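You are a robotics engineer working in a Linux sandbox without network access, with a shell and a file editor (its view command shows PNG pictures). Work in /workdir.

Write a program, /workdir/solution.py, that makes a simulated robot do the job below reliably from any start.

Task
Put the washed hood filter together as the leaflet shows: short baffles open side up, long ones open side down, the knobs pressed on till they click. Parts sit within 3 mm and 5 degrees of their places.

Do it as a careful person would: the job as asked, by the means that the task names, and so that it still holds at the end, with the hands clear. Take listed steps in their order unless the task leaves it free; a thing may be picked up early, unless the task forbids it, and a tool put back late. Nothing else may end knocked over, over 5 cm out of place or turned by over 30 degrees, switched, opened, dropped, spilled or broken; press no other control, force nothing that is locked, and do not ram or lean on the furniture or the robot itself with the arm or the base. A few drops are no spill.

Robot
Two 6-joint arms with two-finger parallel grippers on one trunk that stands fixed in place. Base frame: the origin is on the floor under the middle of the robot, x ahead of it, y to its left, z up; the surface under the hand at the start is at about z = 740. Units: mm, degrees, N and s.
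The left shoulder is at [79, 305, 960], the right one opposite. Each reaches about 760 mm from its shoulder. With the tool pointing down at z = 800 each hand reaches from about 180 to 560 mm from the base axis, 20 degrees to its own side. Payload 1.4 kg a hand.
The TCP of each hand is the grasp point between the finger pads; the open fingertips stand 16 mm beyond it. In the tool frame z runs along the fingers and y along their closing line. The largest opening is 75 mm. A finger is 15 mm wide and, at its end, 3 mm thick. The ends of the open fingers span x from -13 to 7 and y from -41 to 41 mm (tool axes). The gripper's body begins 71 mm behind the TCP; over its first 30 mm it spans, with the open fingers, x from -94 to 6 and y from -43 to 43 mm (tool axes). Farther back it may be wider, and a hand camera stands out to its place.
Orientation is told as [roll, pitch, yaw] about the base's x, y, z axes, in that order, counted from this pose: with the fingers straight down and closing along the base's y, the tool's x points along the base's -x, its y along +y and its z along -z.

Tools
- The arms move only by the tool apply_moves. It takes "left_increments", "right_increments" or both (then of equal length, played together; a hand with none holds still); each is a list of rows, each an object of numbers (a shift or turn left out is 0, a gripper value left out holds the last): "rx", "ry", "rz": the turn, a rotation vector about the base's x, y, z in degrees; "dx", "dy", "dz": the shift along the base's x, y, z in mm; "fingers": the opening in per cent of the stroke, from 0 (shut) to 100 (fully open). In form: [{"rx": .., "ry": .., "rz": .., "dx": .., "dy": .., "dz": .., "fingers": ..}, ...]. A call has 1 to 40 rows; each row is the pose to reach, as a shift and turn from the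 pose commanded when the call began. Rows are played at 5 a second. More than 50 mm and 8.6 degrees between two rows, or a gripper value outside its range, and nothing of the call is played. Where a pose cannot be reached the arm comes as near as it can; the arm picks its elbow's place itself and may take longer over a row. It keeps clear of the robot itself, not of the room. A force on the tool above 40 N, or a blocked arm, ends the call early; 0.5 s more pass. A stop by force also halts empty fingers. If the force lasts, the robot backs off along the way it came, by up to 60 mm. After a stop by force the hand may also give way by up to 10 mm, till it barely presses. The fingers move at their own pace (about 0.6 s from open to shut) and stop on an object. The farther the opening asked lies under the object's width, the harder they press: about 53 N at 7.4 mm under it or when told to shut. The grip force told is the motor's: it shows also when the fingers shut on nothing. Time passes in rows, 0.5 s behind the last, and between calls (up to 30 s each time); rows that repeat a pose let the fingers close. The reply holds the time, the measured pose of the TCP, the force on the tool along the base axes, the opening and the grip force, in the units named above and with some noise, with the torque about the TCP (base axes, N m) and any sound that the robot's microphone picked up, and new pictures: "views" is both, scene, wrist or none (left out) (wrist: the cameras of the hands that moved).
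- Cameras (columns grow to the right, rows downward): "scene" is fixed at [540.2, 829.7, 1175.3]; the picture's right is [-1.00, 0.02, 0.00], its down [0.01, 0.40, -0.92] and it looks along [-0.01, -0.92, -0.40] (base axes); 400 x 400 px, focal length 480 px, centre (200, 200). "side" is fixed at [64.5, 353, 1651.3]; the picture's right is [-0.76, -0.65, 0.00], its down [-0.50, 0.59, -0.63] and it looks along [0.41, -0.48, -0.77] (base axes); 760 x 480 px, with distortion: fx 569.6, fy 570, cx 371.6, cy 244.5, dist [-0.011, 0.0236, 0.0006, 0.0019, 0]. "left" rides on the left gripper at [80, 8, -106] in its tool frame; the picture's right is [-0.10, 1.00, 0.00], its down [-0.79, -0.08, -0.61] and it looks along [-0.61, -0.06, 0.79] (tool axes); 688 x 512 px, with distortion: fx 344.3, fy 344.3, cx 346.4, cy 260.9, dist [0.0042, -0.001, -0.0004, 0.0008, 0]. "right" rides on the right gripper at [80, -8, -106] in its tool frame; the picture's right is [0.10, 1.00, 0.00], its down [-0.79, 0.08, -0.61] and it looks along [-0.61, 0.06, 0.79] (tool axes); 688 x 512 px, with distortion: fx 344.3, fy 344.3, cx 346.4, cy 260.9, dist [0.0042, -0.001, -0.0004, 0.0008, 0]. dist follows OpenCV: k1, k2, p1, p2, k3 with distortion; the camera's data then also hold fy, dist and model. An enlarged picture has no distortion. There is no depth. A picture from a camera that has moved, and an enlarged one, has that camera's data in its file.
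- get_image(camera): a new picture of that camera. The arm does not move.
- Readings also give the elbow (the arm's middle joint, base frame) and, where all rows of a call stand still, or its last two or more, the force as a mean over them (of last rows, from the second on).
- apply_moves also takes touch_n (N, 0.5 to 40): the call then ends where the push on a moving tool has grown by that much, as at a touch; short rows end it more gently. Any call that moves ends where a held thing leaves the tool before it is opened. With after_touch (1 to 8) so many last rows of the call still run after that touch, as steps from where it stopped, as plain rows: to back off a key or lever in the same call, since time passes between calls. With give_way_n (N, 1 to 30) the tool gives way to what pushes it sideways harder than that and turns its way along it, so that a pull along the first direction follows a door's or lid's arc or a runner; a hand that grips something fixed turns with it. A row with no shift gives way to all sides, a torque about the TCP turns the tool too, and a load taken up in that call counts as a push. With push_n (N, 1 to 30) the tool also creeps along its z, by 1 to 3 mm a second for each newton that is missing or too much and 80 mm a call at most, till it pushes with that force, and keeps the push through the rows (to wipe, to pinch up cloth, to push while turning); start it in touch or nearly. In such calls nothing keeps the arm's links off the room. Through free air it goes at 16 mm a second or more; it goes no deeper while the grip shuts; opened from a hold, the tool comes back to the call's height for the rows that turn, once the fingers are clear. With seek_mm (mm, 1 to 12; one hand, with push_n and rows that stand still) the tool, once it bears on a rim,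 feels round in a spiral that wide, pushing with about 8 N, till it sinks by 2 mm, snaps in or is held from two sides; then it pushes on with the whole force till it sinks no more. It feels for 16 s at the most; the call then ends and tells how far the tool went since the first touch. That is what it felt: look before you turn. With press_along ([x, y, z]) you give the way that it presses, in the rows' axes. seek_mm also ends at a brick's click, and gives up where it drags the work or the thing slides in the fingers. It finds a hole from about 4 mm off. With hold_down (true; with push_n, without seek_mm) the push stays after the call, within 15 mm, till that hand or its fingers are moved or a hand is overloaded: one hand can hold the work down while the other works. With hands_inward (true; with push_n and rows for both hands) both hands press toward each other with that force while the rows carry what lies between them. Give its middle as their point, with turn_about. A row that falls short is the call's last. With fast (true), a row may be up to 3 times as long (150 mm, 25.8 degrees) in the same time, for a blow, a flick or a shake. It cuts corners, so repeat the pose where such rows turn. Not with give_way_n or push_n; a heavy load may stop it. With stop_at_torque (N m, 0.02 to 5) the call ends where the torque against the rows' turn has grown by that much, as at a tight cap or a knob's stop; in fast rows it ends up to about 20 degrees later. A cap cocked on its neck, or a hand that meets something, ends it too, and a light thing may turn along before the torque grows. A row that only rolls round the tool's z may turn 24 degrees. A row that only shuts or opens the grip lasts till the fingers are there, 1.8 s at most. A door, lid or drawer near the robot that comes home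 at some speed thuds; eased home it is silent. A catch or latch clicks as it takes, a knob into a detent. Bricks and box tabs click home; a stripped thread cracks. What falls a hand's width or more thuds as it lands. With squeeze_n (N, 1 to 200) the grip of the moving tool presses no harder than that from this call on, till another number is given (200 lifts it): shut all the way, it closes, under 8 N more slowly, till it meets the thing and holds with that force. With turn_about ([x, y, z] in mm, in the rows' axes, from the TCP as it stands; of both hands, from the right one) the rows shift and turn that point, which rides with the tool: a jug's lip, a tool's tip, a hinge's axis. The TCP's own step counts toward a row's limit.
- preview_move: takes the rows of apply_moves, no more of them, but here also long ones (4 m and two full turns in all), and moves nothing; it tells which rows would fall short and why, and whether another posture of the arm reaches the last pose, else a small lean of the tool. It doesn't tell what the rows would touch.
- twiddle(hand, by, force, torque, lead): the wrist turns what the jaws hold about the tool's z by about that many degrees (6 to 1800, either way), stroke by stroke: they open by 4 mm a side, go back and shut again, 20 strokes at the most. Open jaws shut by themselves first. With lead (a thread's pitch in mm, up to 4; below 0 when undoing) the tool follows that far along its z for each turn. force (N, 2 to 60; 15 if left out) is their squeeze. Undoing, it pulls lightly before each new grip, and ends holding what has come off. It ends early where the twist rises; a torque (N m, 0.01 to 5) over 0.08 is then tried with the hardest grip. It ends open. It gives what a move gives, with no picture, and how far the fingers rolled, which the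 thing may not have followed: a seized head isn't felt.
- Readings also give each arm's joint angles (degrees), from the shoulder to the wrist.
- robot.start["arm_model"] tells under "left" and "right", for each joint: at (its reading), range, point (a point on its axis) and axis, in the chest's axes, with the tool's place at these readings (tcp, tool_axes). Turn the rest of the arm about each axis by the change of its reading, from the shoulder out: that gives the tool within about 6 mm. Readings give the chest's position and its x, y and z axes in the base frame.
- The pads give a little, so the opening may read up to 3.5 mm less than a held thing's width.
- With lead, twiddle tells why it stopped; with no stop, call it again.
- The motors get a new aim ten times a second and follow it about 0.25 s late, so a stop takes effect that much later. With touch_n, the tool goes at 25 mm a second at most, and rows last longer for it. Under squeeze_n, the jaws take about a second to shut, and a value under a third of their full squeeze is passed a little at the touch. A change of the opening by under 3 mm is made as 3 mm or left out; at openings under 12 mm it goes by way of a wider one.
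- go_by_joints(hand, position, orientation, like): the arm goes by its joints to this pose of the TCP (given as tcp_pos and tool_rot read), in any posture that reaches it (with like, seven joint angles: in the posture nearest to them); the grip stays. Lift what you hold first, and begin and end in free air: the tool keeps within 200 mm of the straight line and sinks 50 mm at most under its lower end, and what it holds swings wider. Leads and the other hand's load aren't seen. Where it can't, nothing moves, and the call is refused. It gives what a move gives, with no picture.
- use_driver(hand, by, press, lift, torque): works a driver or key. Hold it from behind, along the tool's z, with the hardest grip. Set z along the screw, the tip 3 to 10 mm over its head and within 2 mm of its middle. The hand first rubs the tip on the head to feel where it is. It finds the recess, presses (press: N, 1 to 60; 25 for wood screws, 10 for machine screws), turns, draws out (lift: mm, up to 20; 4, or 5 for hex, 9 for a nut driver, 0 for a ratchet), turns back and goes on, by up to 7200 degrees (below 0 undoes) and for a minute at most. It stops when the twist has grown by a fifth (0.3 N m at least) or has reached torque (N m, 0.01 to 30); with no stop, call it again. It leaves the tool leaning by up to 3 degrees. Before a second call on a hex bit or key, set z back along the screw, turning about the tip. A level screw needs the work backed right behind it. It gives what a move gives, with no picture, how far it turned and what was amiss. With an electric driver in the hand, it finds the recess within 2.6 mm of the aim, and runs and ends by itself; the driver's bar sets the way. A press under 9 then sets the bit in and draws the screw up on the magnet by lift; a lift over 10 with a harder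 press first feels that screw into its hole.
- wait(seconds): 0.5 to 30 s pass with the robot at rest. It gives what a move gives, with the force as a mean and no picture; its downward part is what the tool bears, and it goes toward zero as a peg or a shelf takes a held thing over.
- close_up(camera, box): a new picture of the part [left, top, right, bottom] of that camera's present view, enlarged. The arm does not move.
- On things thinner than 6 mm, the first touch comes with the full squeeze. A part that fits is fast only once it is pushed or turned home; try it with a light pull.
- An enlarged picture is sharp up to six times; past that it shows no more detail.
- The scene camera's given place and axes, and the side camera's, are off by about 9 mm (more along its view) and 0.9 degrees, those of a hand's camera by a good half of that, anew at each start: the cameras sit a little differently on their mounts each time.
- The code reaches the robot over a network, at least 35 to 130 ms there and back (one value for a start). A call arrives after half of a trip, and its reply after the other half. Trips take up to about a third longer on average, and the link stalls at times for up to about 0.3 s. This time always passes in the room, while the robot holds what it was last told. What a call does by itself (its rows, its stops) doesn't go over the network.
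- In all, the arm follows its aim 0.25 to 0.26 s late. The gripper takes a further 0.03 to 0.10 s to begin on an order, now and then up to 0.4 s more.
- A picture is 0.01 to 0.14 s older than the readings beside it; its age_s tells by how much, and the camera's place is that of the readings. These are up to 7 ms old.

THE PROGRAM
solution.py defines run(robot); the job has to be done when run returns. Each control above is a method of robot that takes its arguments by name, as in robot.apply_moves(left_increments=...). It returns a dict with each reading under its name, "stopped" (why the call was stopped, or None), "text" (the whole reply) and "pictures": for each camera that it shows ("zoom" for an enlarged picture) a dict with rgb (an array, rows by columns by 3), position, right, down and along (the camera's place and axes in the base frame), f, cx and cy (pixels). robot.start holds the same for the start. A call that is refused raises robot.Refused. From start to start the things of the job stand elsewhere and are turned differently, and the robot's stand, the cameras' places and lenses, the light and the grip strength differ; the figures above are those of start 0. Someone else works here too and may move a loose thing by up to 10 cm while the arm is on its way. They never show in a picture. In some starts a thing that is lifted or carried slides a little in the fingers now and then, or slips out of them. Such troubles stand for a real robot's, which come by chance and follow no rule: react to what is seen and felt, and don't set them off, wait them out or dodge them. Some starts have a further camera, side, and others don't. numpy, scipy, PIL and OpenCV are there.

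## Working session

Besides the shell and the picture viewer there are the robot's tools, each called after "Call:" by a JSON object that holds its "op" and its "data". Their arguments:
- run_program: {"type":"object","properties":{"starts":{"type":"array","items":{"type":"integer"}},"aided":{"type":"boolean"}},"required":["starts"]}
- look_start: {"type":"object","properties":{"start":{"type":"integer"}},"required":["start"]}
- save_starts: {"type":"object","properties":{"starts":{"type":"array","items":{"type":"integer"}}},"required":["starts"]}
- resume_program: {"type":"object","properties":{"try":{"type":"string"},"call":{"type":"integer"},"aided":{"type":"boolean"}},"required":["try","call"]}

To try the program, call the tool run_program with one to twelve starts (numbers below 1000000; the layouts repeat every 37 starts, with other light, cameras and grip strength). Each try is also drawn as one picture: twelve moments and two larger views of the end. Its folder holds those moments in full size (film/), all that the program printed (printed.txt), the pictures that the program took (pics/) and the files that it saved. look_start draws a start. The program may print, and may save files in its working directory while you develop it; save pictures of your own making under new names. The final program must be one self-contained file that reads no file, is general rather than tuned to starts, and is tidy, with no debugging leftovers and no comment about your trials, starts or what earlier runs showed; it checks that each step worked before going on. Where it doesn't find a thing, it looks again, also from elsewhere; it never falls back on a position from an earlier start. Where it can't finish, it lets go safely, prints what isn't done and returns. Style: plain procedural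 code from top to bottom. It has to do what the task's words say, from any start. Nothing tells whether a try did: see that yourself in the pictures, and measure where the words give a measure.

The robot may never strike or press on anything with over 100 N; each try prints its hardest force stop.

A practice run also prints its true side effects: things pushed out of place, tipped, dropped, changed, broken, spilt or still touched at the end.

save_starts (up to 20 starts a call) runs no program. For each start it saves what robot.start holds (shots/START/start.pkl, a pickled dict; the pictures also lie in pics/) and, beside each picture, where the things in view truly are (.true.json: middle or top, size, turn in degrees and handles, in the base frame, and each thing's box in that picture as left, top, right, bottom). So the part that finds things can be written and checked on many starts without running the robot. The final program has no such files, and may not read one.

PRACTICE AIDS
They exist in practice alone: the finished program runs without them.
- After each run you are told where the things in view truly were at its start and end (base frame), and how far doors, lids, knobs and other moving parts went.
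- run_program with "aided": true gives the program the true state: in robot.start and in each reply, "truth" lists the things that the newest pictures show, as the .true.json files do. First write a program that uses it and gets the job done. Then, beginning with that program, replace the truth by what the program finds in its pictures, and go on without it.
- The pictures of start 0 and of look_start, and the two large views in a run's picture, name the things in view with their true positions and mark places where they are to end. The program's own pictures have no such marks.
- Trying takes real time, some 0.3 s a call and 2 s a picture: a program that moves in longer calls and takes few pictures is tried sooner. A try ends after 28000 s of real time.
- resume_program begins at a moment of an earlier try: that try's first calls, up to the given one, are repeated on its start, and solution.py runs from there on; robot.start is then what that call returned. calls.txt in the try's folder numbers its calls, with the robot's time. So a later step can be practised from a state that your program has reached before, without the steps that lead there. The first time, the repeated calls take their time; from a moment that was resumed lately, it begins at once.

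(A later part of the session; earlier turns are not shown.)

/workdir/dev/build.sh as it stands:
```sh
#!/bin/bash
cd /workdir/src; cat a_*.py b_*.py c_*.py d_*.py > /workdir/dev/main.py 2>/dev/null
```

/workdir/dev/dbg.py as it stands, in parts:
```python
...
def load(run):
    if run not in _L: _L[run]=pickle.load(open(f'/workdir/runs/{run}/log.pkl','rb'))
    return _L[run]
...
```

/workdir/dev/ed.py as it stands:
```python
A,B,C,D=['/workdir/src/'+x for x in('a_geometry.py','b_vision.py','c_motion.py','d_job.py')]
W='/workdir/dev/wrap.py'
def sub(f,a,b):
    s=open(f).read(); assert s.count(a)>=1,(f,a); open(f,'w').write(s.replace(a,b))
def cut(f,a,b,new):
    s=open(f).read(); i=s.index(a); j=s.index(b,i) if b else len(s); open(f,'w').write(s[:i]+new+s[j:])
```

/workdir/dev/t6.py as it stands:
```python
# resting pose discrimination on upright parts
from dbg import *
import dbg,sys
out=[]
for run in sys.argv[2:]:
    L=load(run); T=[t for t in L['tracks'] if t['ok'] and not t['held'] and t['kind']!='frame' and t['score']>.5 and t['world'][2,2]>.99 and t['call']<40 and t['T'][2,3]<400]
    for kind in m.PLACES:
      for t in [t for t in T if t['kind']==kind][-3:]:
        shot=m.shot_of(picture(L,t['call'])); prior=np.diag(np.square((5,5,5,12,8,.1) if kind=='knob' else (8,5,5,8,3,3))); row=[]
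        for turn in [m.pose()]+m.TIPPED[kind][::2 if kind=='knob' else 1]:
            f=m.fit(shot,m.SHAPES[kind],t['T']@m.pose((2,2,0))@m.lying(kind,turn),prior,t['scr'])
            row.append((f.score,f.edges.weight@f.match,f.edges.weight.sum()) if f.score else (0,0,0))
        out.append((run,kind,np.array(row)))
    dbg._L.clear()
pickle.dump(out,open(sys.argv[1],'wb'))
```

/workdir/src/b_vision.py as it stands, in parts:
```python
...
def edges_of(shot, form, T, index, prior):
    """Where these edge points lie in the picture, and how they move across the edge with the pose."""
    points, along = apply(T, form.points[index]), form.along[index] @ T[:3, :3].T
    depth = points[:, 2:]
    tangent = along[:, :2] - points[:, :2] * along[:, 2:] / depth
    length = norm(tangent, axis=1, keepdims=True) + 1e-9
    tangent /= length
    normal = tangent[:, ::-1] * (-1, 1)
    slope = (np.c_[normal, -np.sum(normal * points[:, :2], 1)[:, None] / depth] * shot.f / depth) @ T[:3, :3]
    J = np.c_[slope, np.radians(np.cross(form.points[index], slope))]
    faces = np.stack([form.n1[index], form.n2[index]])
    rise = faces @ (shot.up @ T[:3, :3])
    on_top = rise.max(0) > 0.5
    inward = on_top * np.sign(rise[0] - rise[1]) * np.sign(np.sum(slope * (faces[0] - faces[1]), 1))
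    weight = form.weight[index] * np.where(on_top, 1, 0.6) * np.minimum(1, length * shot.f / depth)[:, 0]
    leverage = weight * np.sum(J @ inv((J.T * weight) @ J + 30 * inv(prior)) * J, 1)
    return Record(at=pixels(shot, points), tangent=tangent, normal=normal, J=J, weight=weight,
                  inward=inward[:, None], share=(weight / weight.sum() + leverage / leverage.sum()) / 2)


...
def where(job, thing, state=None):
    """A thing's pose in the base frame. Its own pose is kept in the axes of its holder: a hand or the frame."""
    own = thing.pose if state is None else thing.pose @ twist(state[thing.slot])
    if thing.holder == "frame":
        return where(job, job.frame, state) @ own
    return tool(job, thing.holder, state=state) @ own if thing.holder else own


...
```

View /workdir/dev/m.png

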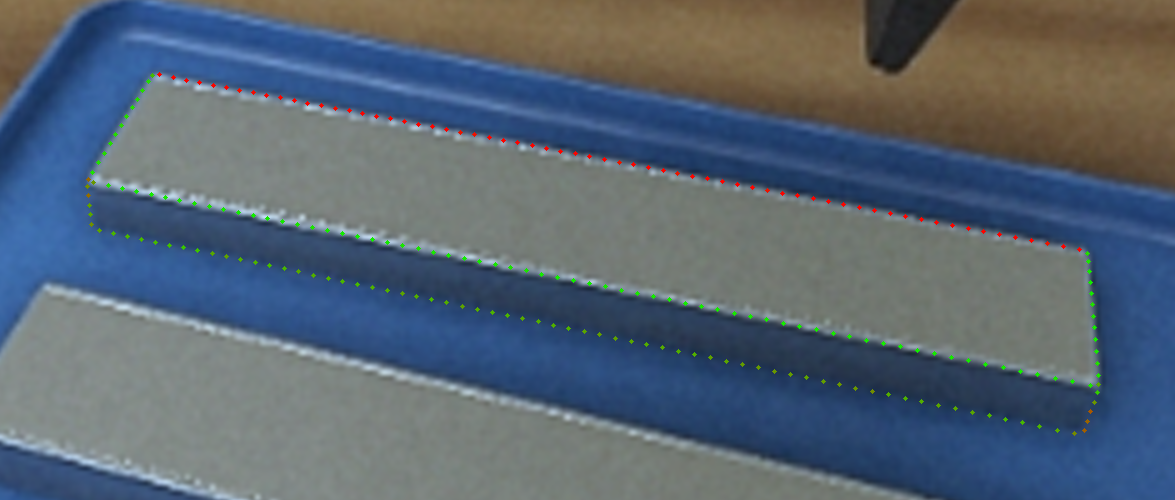

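```bash
cd /workdir/dev; python - <<'E'
from ed import *
sub(B,'''    faces = np.stack([form.n1[index], form.n2[index]])
    rise = faces @ (shot.up @ T[:3, :3])
    on_top = rise.max(0) > 0.5
    inward = on_top * np.sign(rise[0] - rise[1]) * np.sign(np.sum(slope * (faces[0] - faces[1]), 1))
''','''    n1, n2, up = form.n1[index], form.n2[index], shot.up @ T[:3, :3]
    upper, lower = np.where((n1 @ up > n2 @ up)[:, None], [n1, n2], [n2, n1])
    on_top = upper @ up > 0.5
    inward = on_top * np.sign(np.sum(slope * (upper * np.sum(n1 * n2, 1, keepdims=True) - lower), 1))
''')
E
./build.sh; export OMP_NUM_THREADS=1; python t6.py /tmp/a.pkl 011_start0 011_start8 011_start14 & python t6.py /tmp/b.pkl 011_start1 011_start9 011_start11; wait; python - <<'E'
import pickle,numpy as np
np.set_printoptions(precision=2,suppress=True,linewidth=200)
o=pickle.load(open('/tmp/a.pkl','rb'))+pickle.load(open('/tmp/b.pkl','rb'))
for kind in('short','long','bar','knob'):
    R=[r for _,k,r in o if k==kind]
    print(kind,'up',np.array([r[0,0] for r in R])); print('   best other',np.array([r[1:,0].max() for r in R]))
E
cd ../runs; for d in 011_start4 011_start5; do echo $d; grep -v "#\|settle" $d/trace.txt | awk '/FILL bar/{p=1} p' | cut -c1-150 | head -75; done
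```

```text
short up [0.8  0.77 0.8  0.73 0.76 0.67 0.78 0.77 0.77 0.8  0.78 0.68 0.8  0.73 0.6  0.75 0.75 0.77]
   best other [0.69 0.67 0.64 0.68 0.59 0.51 0.68 0.75 0.67 0.78 0.65 0.57 0.71 0.63 0.51 0.7  0.71 0.67]
long up [0.84 0.84 0.85 0.79 0.79 0.79 0.82 0.83 0.83 0.82 0.82 0.82 0.84 0.84 0.84 0.83 0.84 0.84]
   best other [0.72 0.75 0.7  0.7  0.66 0.69 0.69 0.72 0.71 0.7  0.7  0.71 0.72 0.74 0.71 0.7  0.72 0.73]
bar up [0.7  0.8  0.79 0.64 0.71 0.66 0.72 0.76 0.76 0.79 0.75 0.72 0.79 0.78 0.77 0.73 0.77 0.78]
   best other [0.47 0.52 0.48 0.42 0.43 0.46 0.43 0.48 0.47 0.49 0.49 0.47 0.5  0.54 0.49 0.39 0.47 0.49]
knob up [0.8  0.82 0.8  0.74 0.77 0.75 0.79 0.8  0.79 0.8  0.79 0.82 0.83 0.81 0.78 0.76 0.79 0.77]
   best other [0.64 0.65 0.65 0.45 0.5  0.55 0.6  0.6  0.61 0.61 0.57 0.65 0.69 0.67 0.64 0.65 0.65 0.66]
011_start4
 222 FILL bar [88.7  0.  22.7] t=376
 222  pick right bar10 at [289.4 -50.5 744. ] up=1.00 g=[ 1.2 -4.6 38.6] z=[-1.7  6.6 -7.3] price 1.3
 228   picked True w=5.0
 228  put_in bar10 to [88.7  0.  22.7] final=True
 236    lined True [-0.9  0.6  3.3  0.1 -0.3  0.2] sd [0.5 0.3 0.5 0.2 0.4 0.2]
 238    lowered False [ 2.   0.6 15.2] F=[-0.4, 0.9, 0.0]
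 245    lined True [-0.   0.2  3.5 -0.2  0.1  0.3] sd [0.4 0.2 0.4 0.2 0.3 0.2]
 246    lowered True [ 0.9 -1.4  1.8] F=[0.2, 0.8, -0.9]
 250   put [ 89.   -0.4  23.9   2.   -1.8 -89.7] lost=False holder=frame
 250 FILL bar [-88.7   0.   22.7] t=415
 250  pick right bar11 at [337.4 -47.7 744.1] up=1.00 g=[ 1.2 -3.2 39.6] z=[-1.7  4.6 -8.7] price 0.7
 258   picked True w=5.0
 258  put_in bar11 to [-88.7   0.   22.7] final=True
 269    lined True [ 0.5  0.1  0.8 -0.2  0.2 -0.1] sd [0.3 0.1 0.3 0.2 0.2 0.1]
 270    lowered True [0.3 0.2 0.9] F=[-3.0, -5.1, 0.2]
 274   put [-87.7   0.1  23.1   1.8  -2.3 -90.5] lost=False holder=frame
 276 REVIEW bar True [-0.9 -0.6  1. ] [ 0.2 -0.5  0.4]
 276 FILL knob [ 88.7 132.2  28.2] t=452
 276  pick right knob13 at [ 354.3 -443.9  744. ] up=1.00 g=[-2.3  0.6 20.6] z=[ 3.3 -0.9 -9.4] price 3.1
 283   picked True w=20.3
 283  put_by knob13 to [-179.6  -15.5    0.3] final=False
 286    lowered True [-1.4 -0.2 -0.4] F=[3.5, 1.8, -0.9]
 289   put [-181.8  -16.7   -0.     0.2   -0.    47.2] lost=False holder=None
 289  pick left knob13 at [335.1 -47.5 743.8] up=1.00 g=[-0.   3.5 20.1] z=[-0.  -5.  -8.7] price 0.8
 298   picked True w=20.3
 298  put_in knob13 to [ 88.7 132.2  28.2] final=True
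 303    lined True [ 0.6 -0.6  2.5 -0.6  0.2  0. ] sd [0.2 0.7 0.4 0.5 0.7 0. ]
 307    TEXT the left tool went since the first touch: [0.5, -0.1, -0.4]
 308    TEXT heard: snap
 309    pressed True [ 4.4  0.1 -9.5] F=[-16.2, 4.6, 28.6]
 310    TEXT left hand out of reach, approached as far as the arm can: row 1 (row 1: the arm can't take that pose from this posture; short by 0.0 mm a
 311   put [ 88.7 132.2  28.2  -0.   -0.   75. ] lost=False holder=frame
 311 FILL knob [-88.7 132.2  28.2] t=529
 311  pick right knob12 at [ 357.7 -389.8  744. ] up=1.00 g=[-3.  -1.7 20.1] z=[ 4.3  2.5 -8.7] price 0.8
 319   picked True w=20.3
 319  put_in knob12 to [-88.7 132.2  28.2] final=True
 323    lined False [-0.2  1.9 13.1 -0.1  0.3  0.1] sd [3.  1.  2.5 1.5 3.  0. ]
 323  SEARCH frame0 near [517.4 -27.5 743.9]
 326   FOUND True [501.  -19.5 743.1  -0.2   0.1   9.1]
 332    lined True [ 0.5  0.9  4.  -0.3  0.3  0.1] sd [0.7 0.5 0.4 0.6 0.6 0. ]
 336    STOP stopped in row 15 (right hand): it sank and bears again, or is held from two sides; the commanded pose is now the measured one
 336    TEXT the right tool went since the first touch: [-0.2, -0.5, -8.7]
 336    TEXT heard: snap
 337    pressed True [2.4 1.1 0.6] F=[-0.5, 0.0, -0.2]
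 339   put [-88.7 132.2  28.2  -0.    0.   15. ] lost=False holder=frame
 339 FILL knob [  88.7 -132.2   28.2] t=596
 339  pick right knob14 at [ 360.7 -335.8  744. ] up=1.00 g=[-2.2  3.7 19.5] z=[ 3.1 -5.3 -7.9] price 1.1
 345   picked True w=20.3
 345  put_in knob14 to [  88.7 -132.2   28.2] final=True
 361    lined True [-0.  -0.4  0.5 -0.  -0.  -0. ] sd [0.4 0.4 0.2 0.3 0.5 0.1]
 364    STOP stopped in row 15 (right hand): it sank and bears again, or is held from two sides; the commanded pose is now the measured one
 364    TEXT the right tool went since the first touch: [0.5, 0.2, -1.4]
 364    TEXT heard: snap
 365    pressed True [ 0.2 -0.4  0.9] F=[0.5, 1.0, 0.3]
 367   put [  88.7 -132.2   28.2    0.     0.    75. ] lost=False holder=frame
 367 FILL knob [ -88.7 -132.2   28.2] t=639
 367  pick right knob15 at [ 363.8 -282.1  744.1] up=1.00 g=[-2.4 -0.  20.6] z=[ 3.4  0.  -9.4] price 0.3
 374   picked True w=20.3
 374  put_in knob15 to [ -88.7 -132.2   28.2] final=True
 384    lined True [-0.2  0.5  0.5  0.   0.  -0.1] sd [0.6 0.1 0.5 0.4 0.4 0.1]
 387    TEXT the right tool went since the first touch: [0.6, 0.0, -0.3]
 388    TEXT heard: snap
 389    pressed True [-0.4  1.2 -2.9] F=[-9.1, -4.1, 29.3]
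 390    STOP stopped in row 1 (right hand): the force on the tool passed its limit at 40 N (the readings are from after the stop); the commanded pose 
 391   put [ -88.7 -132.2   28.2    0.     0.    15. ] lost=False holder=frame
 391 REVIEW knob True [-0.  0.  0.] [-0.  0.  0.] [-0.  0.  0.] [ 0. -0.  0.]
011_start5
 308 FILL bar [88.7  0.  22.7] t=466
 308  pick right bar11 at [369.3  37.2 744. ] up=1.00 g=[ 3.  -5.  37.4] z=[-4.2  7.1 -5.6] price 2.5
 316   picked True w=5.0
 316  put_in bar11 to [88.7  0.  22.7] final=True
 332    lined True [-0.7  0.5 -0.3 -0.   0.  -0. ] sd [0.4 0.2 0.3 0.2 0.2 0.2]
 334    lowered True [ 0.7 -0.1  1.1] F=[-3.7, -1.4, 0.7]
 338   put [ 89.5  -0.1  22.9   2.4  -2.4 -90. ] lost=False holder=frame
 338 FILL bar [-88.7   0.   22.7] t=503
 338  pick right bar10 at [417.   42.9 744. ] up=1.00 g=[ 1.2 -3.2 39.6] z=[-1.7  4.6 -8.7] price 0.7
 345   picked True w=5.0
 345  put_in bar10 to [-88.7  -0.   22.7] final=True
 364    lined True [-1.  -0.3  0.3 -0.   0.1  0.1] sd [0.3 0.1 0.3 0.1 0.2 0.1]
 366    lowered False [ 4.2  1.9 15.4] F=[-0.8, -0.7, -1.2]
 373    lined True [-0.7  0.1  4.8 -0.1 -0.   0. ] sd [0.3 0.2 0.3 0.2 0.2 0.1]
 374    lowered True [ 0.4 -0.8  1.1] F=[-6.0, -4.0, 0.4]
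 378   put [-88.1  -0.4  23.1   1.4  -2.  -90.2] lost=False holder=frame
 380 REVIEW bar True [-0.7  1.7 -1.2] [-0.1  0.4 -1.1]
 380 FILL knob [ 88.7 132.2  28.2] t=550
 380  pick right knob15 at [ 369.3 -416.9  744. ] up=1.00 g=[-2.3  0.6 20.6] z=[ 3.3 -0.9 -9.4] price 4.4
 389   picked True w=20.5
 389  put_by knob15 to [-228.1  -30.3   -0. ] final=False
 392    lowered True [-0.4  0.8  0.7] F=[2.0, 2.6, -0.4]
 395   put [-232.4  -30.2   -0.7   -0.    -0.2   50.6] lost=False holder=None
 395  pick left knob15 at [374.2 -22.7 743.4] up=1.00 g=[ 4.6  2.6 18.6] z=[-6.5 -3.8 -6.6] price 2.2
 402   picked True w=20.5
 402  put_in knob15 to [ 88.7 132.2  28.2] final=True
 409    lined True [-0.1  1.   1.8  0.1 -0.2 -0. ] sd [0.7 0.3 0.2 0.6 0.6 0.1]
 413    STOP stopped in row 15 (left hand): the arm was blocked; the commanded pose is now the measured one
 413    TEXT the left tool went since the first touch: [-0.5, 0.2, -1.1]
 414    STOP stopped in row 14 (left hand): the force on the tool passed its limit at 40 N (the readings are from after the stop); the commanded pose 
 415    pressed True [18.9 -5.4 -0.9] F=[-0.1, -1.0, 0.0]
 417   put [ 88.7 132.2  28.2   0.   -0.  135. ] lost=False holder=frame
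 417 FILL knob [-88.7 132.2  28.2] t=628
 417  pick right knob14 at [ 384.2 -365.   744. ] up=1.00 g=[-3.4 -3.4 19. ] z=[ 4.9  4.9 -7.2] price 1.4
 424   picked True w=20.3
 424  put_in knob14 to [-88.7 132.2  28.2] final=True
 430    lined True [0.7 0.1 2.3 0.1 0.9 0.1] sd [0.6 0.6 0.3 0.6 0.8 0. ]
 434    TEXT the right tool went since the first touch: [7.7, 4.5, -8.9]
 436    pressed True [ 27.6  24.  -30.4] F=[-5.7, -5.3, 23.6]
 438   put [-88.7 132.2  28.2   0.    0.    0. ] lost=False holder=frame
 438 FILL knob [  88.7 -132.2   28.2] t=674
 438  pick right knob12 at [ 398.2 -312.4  744. ] up=1.00 g=[-2.4 -4.2 19. ] z=[ 3.5  6.  -7.2] price 1.7
 444   picked False w=42.5
 444  SEARCH knob12 near [ 397.3 -311.1  744. ]
 446   FOUND True [ 411.1 -299.3  743.7    0.9    1.     0. ]
 446  pick right knob12 at [ 411.1 -299.3  743.7] up=1.00 g=[-3.7  3.7 18.6] z=[ 5.3 -5.3 -6.6] price 1.9
 453   picked True w=20.5
 453  put_in knob12 to [  88.7 -132.2   28.2] final=True
 460    lined True [ 0.  -1.1  2.2  0.3  0.5 -0.3] sd [0.6 0.5 0.2 0.5 0.6 0.1]
 464    TEXT the right tool went since the first touch: [-0.3, -0.5, -7.4]
 465    TEXT heard: snap
 466    pressed True [ 27.6  11.5 -10.5] F=[-15.7, -6.1, 25.4]
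 468   put [  88.7 -132.2   28.2    0.     0.    75. ] lost=False holder=frame
 468 FILL knob [ -88.7 -132.2   28.2] t=744
 468  pick right knob13 at [ 412.5 -260.1  744. ] up=1.00 g=[-2.3 -0.6 20.6] z=[ 3.3  0.9 -9.4] price 0.3
 470   picked False w=41.6
 470  SEARCH knob13 near [ 412.5 -260.1  744. ]
 472   FOUND True [ 425.5 -251.4  744.5    0.5    1.9   -0.1]
 472  pick right knob13 at [ 425.5 -251.4  744.5] up=1.00 g=[-2.3 -0.6 20.6] z=[ 3.3  0.9 -9.4] price 0.3
 478   picked True w=20.5
 478  put_in knob13 to [ -88.7 -132.2   28.2] final=True
 487    lined True [-0.  -0.3  1.3  0.2 -0.  -0.2] sd [0.6 0.2 0.5 0.4 0.4 0.1]
 491    TEXT the right tool went since the first touch: [0.6, 0.0, -0.4]
 492    TEXT heard: snap
 493    pressed True [ 1.8  1.2 -3.7] F=[-11.7, -5.1, 28.3]
 495   put [ -88.7 -132.2   28.2   -0.     0.    15. ] lost=False holder=frame
 495 REVIEW knob True [ 0. -0.  0.] [ 0.  0. -0.] [-0.  0.  0.] [0. 0. 0.]
```

```bash
cd /workdir; ls; ls src dev runs | head -120; wc -l src/*.py
```

```text
dev
pics
runs
shots
solution.py
src
start0
dev:
__pycache__
ba.py
ba0.py
base.py
bl.py
bl2.py
build.sh
dbg.py
dim.py
ed.py
extra.py
extra_search.py
fing.py
fits.pkl
fits2.pkl
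fm.py
fr.py
fr2.py
fric.py
fric2.py
fric3.py
held.py
ke.py
kin.py
lag.py
lag2.py
lag3.py
lag4.py
lag5.py
lay.py
m.png
m2.png
m3.png
m_bar.png
m_knob.png
m_long.png
m_short.png
main.py
mk.sh
old_main.py
pm.py
pm2.py
prof.py
src_010
summ.py
t1.py
t2.py
t3.py
t4.py
t5.py
t6.py
t7.py
tr.py
vis.py
wrap.py

runs:
002_start0
003_start0
004_start0
004_start17
004_start9
005_start3
006_start15
007_start3
007_start5
008_start10
008_start2
008_start3
008_start6
009_start6
010_start113
010_start117
010_start121
010_start123
010_start124
010_start3
010_start4
010_start8
011_start0
011_start1
011_start11
011_start14
011_start4
011_start5
011_start8
011_start9

src:
a_geometry.py
b_vision.py
c_motion.py
d_job.py
  262 src/a_geometry.py
  404 src/b_vision.py
  300 src/c_motion.py
  307 src/d_job.py
 1273 total
```

```bash
cd /workdir; cat src/a_geometry.py
```

```text
"""Puts the hood filter together: short baffles, long baffles, clamp bars, knobs.

The hand cameras fit edge models of the frame and the parts. A Kalman filter turns these fits into
the poses of the things and into a correction of each arm's readings. Parts that one arm cannot
carry all the way are set down where the other arm reaches them. Units: mm, degrees, N.
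"""
from types import SimpleNamespace as Record

import cv2
import numpy as np
from numpy.linalg import inv, norm
from scipy.spatial import ConvexHull

HANDS = ("left", "right")
SIDE = {"left": 1, "right": -1}
OTHER = {"left": "right", "right": "left"}
REST_Z = 744.0      # things on the trays and on the mat stand at this height
PITCH = 52.06       # from one baffle to the next
STUD_X, STUD_Y = 88.7, 132.2


# ---------------------------------------------------------------- poses

def pose(shift=(0, 0, 0), turn=(0, 0, 0)):
    T = np.eye(4)
    T[:3, :3] = cv2.Rodrigues(np.radians(np.asarray(turn, float)))[0]
    T[:3, 3] = shift
    return T


def spin(x=0, y=0, z=0):
    return pose(turn=(x, y, z))


def twist(d):
    return pose(d[:3], d[3:])


def turn_of(R):
    return np.degrees(cv2.Rodrigues(np.ascontiguousarray(R[:3, :3]))[0].ravel())


def between(A, B):
    """Shift and turn from A to B, in the axes of A."""
    D = inv(A) @ B
    return np.r_[D[:3, 3], turn_of(D)]


def apply(T, points):
    return np.asarray(points, float) @ T[:3, :3].T + T[:3, 3]


def raised(T, height):
    return pose((0, 0, height)) @ T


def heading(T):
    return np.degrees(np.arctan2(T[1, 0], T[0, 0]))


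def leaning(lean):
    """The tool pointing down, its fingers leaning toward +x and closing along y."""
    return spin(y=180 - lean)


# ---------------------------------------------------------------- shapes

def solid(points):
    """A convex body: its corners, its face planes, and its edges with the two face normals."""
    hull = ConvexHull(points)
    eq = hull.equations
    edges = [np.r_[hull.points[np.delete(corners, k)].ravel(), eq[i, :3], eq[j, :3]]
             for i, corners in enumerate(hull.simplices) for k, j in enumerate(hull.neighbors[i])
             if j > i and eq[i, :3] @ eq[j, :3] < 0.99999]
    planes = eq[np.unique(np.round(eq, 4) + 0.0, axis=0, return_index=True)[1]]
    return Record(points=hull.points[hull.vertices], planes=planes, edges=np.array(edges))


def block(*layers):
    return solid([(x, y, z) for x0, x1, y0, y1, z in layers for x in (x0, x1) for y in (y0, y1)])


def box(x0, x1, y0, y1, z0, z1):
    return block((x0, x1, y0, y1, z0), (x0, x1, y0, y1, z1))


def circle(radius, z):
    a = np.arange(24) * np.pi / 12
    return np.c_[radius * np.cos(a), radius * np.sin(a), np.full(24, z)]


def lathe(T, *rings):
    return solid(apply(T, np.vstack([circle(radius, z) for radius, z in rings])))


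def hole(x, radius, z):
    """The edges round the top of a hole."""
    a = circle(radius, z) + (x, 0, 0)
    b = np.roll(a, 1, axis=0)
    return np.c_[a, b, np.tile((0, 0, 1), (24, 1)), ((x, 0, z) - (a + b) / 2) / radius]


def depth_in(solids, points):
    """How deep each point lies in the nearest body; below zero outside."""
    return np.max([-(points @ s.planes[:, :3].T + s.planes[:, 3]).max(1) for s in solids], axis=0)


def shape(solids, step, more_edges=(), shows=lambda points: True):
    """Bodies together with points spread along their outer edges."""
    edges = np.vstack([s.edges for s in solids] + list(more_edges))
    length = norm(edges[:, 3:6] - edges[:, :3], axis=1)
    count = np.ceil(length / step).astype(int)
    part = np.concatenate([(np.arange(n) + 0.5) / n for n in count])[:, None]
    edges, length, count = (np.repeat(a, count, axis=0) for a in (edges, length, count))
    run, n1, n2 = edges[:, 3:6] - edges[:, :3], edges[:, 6:9], edges[:, 9:]
    points = edges[:, :3] + part * run
    keep = (depth_in(solids, points + 0.2 * n1 - 0.1 * n2) < 0) & (depth_in(solids, points + 0.2 * n2 - 0.1 * n1) < 0)
    keep &= shows(points)
    corners = np.vstack([s.points for s in solids])
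    return Record(solids=solids, points=points[keep], along=(run / length[:, None])[keep], n1=n1[keep], n2=n2[keep],
                  weight=np.minimum(1, length / count / (0.7 * step))[keep], corners=corners, high=corners.max(0))


def frame_shape():
    solids = []
    for s in (-1, 1):
        rail = (-79.4, 79.4, s * 121.8, s * 142)
        wall = (s * 97.3, s * 100.5, -122.1, 122.1)
        solids += [block((*rail, 0), (*rail, 14.8), (-79.4, 79.4, s * 123.7, s * 140.3, 18.3)),
                   block((*wall, 0), (*wall, 16), (s * 98, s * 99.8, -122.1, 122.1, 19.2)),
                   box(s * 64.1, s * 98, -122.1, 122.1, 0, 3.5),
                   box(s * 81.3, s * 98, -122.1, 122.1, 1, 7.2)]
        for t in (-1, 1):
            solids += [box(s * 79.4, s * 100.5, t * 122.1, t * 142, 0, 22.7),
                       lathe(pose((s * STUD_X, t * STUD_Y, 0)), (2.95, 20), (2.95, 37), (1.95, 38))]
        for y in PITCH * np.arange(-1.5, 2):
            tooth = (s * 66.1, s * 81.1, y - 8.2, y + 8.2)
            seat = (s * 81.7, s * 97.5, y - 14.3, y + 14.3)
            solids += [block((*tooth, 1), (*tooth, 11.1), (s * 66.1, s * 81.1, y - 5.4, y + 5.4, 16)),
                       block((*seat, 2), (*seat, 17.1), (s * 82.7, s * 96, y - 11.9, y + 11.9, 21))]
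    return shape(solids, 4)


def channel(half, web):
    """A baffle of this half length, its flat side beginning at the height web. A thin wall shows one edge."""
    solids = [box(-half, half, s * 15.5, s * 16.85, 0, 12.85) for s in (-1, 1)]
    solids.append(box(-half, half, -15.5, 15.5, web, web + 1.4))
    return shape(solids, 3, shows=lambda points: np.abs(np.abs(points[:, 1]) - 15.5) > 0.01)


def bar_shape():
    solids = [box(-141, 141, -8.85, 8.85, 0, 5.5),
              lathe(pose((0, 0, 33.5), (0, 90, 0)), (2.8, -41), (2.8, 41))]
    solids += [lathe(pose((x, 0, 0)), (2.8, 4), (2.8, 29.5)) for x in (-45, 45)]
    return shape(solids, 3, [hole(x, 4, 5.5) for x in (-STUD_Y, STUD_Y)])


def finger_solids(width):
    """The outer ends of the fingers, in the tool's axes."""
    corners = [(6, 0, 16), (-6.5, 0, 16), (6, 1.9, 16), (-6.5, 1.9, 16),
               (6.5, 1.8, -40), (6.5, 15.4, -40), (-54.8, 1.8, -40), (-54.8, 1.9, -40)]
    return [solid([(x, s * (width / 2 + y), z) for x, y, z in corners]) for s in (-1, 1)]


def hand_solids(width):
    """A generous outline of the gripper, in the tool's axes."""
    corners = [(7, 0, 16), (-8, 0, 16), (7, 3, 16), (-8, 3, 16),
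               (7, 0, -71), (7, 28, -71), (-94, 0, -71), (-94, 10, -71)]
    fingers = [solid([(x, s * (width / 2 + y), z) for x, y, z in corners]) for s in (-1, 1)]
    return fingers + [box(-94, 8, -55, 55, -105, -60), box(-80, -8, -36, 36, -240, -100)]


# Loose parts have their origin in the middle of their foot and their length along x.
SHAPES = {
    "frame": frame_shape(),
    "short": channel(80, 0),
    "long": channel(95.5, 11.45),
    "bar": bar_shape(),
    "knob": shape([lathe(pose(), (8.75, 0), (8.75, 10.7)),
                   lathe(pose(), (8.75, 9.7), (11, 12), (11, 17.8), (5, 19.8))], 2),
}

# Where the parts belong, in the frame's axes and in the order of the leaflet.
PLACES = {
    "short": [pose((0, k * PITCH, 3.5)) for k in range(-2, 3)],
    "long": [pose((0, (k + 0.5) * PITCH, 9.6)) for k in range(-2, 2)],
    "bar": [pose((s * STUD_X, 0, 22.7), (0, 0, 90)) for s in (-1, 1)],
    "knob": [pose((s * STUD_X, t * STUD_Y, 28.2)) for s in (-1, 1) for t in (-1, 1)],
}

# The turns by which a fallen part comes to lie on its side or its back.
TIPPED = {
    "frame": [],
    "short": [spin(x=roll) for roll in (-90, 90, 180)],
    "long": [spin(x=roll) for roll in (-90, 90, 180)],
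    "bar": [spin(x=roll) for roll in (-102, 102)],
    "knob": [spin(z=yaw) @ spin(y=79) for yaw in range(0, 360, 30)] + [spin(y=180)],
}


def lying(kind, turn):
    """The pose of a part that is turned like this and rests on the origin."""
    corners = apply(turn, SHAPES[kind].corners)
    return pose((*-(corners.min(0) + corners.max(0))[:2] / 2, -corners[:, 2].min())) @ turn


# ---------------------------------------------------------------- the arms

LINKS = np.array([(0, 0, 0), (20, 0, 0), (0, 0, 264), (245, 0, 60), (74, 0, 0), (0, 0, 0)], float)
AXES = np.array([(0, 0, 1), (0, 1, 0), (0, 1, 0), (0, 1, 0), (0, 0, 1), (1, 0, 0)], float)
FLANGE = pose((166.4, 0, -44), (0, 90, 0))
FOREARM, FOREARM_BEND = np.hypot(245, 60), np.degrees(np.arctan2(245, 60))
LOWEST = np.array([-140, -88, 16 - FOREARM_BEND, -88, -88, -118])
HIGHEST = np.array([140, 118, 85, 88, 88, 118])
MASSES = [(1.4, (0, 0, 132)), (1.0, (122, 0, 30)), (0.45, (37, 0, 0)), (0.4, (35, 0, 0)), (0.8, (70, 0, 0))]
FRICTION = np.array([0.1, 0.38, 0.15, 0.1, 0.17, 0.16])   # a joint trails its command by this much


def shoulder(hand):
    return np.array([60, 300 * SIDE[hand], 960.0])


def links(hand, q):
    frames = [pose(shoulder(hand))]
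    for link, axis, angle in zip(LINKS, AXES, q):
        frames.append(frames[-1] @ pose(link, axis * angle))
    return frames[1:]


def forward(hand, q):
    return links(hand, q)[-1] @ FLANGE


def joints_for(hand, T):
    """The joint angles for a tool pose. Out of reach, the elbow comes out straight."""
    wrist = T @ inv(FLANGE)
    x, y, z = wrist[:3, 3] - shoulder(hand)
    base = np.arctan2(y, x)
    R = spin(z=-np.degrees(base)) @ wrist
    pitch = np.arctan2(-R[2, 0], R[0, 0])
    out, up = np.hypot(x, y) - 20 - 74 * np.cos(pitch), z + 74 * np.sin(pitch)
    bend = np.arccos(np.clip((out ** 2 + up ** 2 - 264 ** 2 - FOREARM ** 2) / (528 * FOREARM), -1, 1))
    upper = np.arctan2(out, up) - np.arctan2(FOREARM * np.sin(bend), 264 + FOREARM * np.cos(bend))
    elbow = bend - np.radians(FOREARM_BEND)
    return np.degrees([base, upper, elbow, pitch - upper - elbow,
                       np.arcsin(np.clip(R[1, 0], -1, 1)), np.arctan2(-R[1, 2], R[1, 1])])


def gravity_torques(hand, q):
    frames = links(hand, q)
    torques, mass, moment = np.zeros(6), 0, np.zeros(3)
    for j in range(5, 0, -1):
        kg, centre = MASSES[j - 1]
        mass, moment = mass + kg, moment + kg * apply(frames[j], centre)
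        arm, axis = moment - mass * frames[j][:3, 3], frames[j][:3, :3] @ AXES[j]
        torques[j] = 0.0098 * (axis[1] * arm[0] - axis[0] * arm[1])
    return torques


def read_tool(reply, hand):
    roll, pitch, yaw = reply[hand + "_tool_rot"]
    return pose(reply[hand + "_tcp_pos"], (0, 0, yaw)) @ spin(y=pitch) @ spin(x=roll) @ leaning(0)
```

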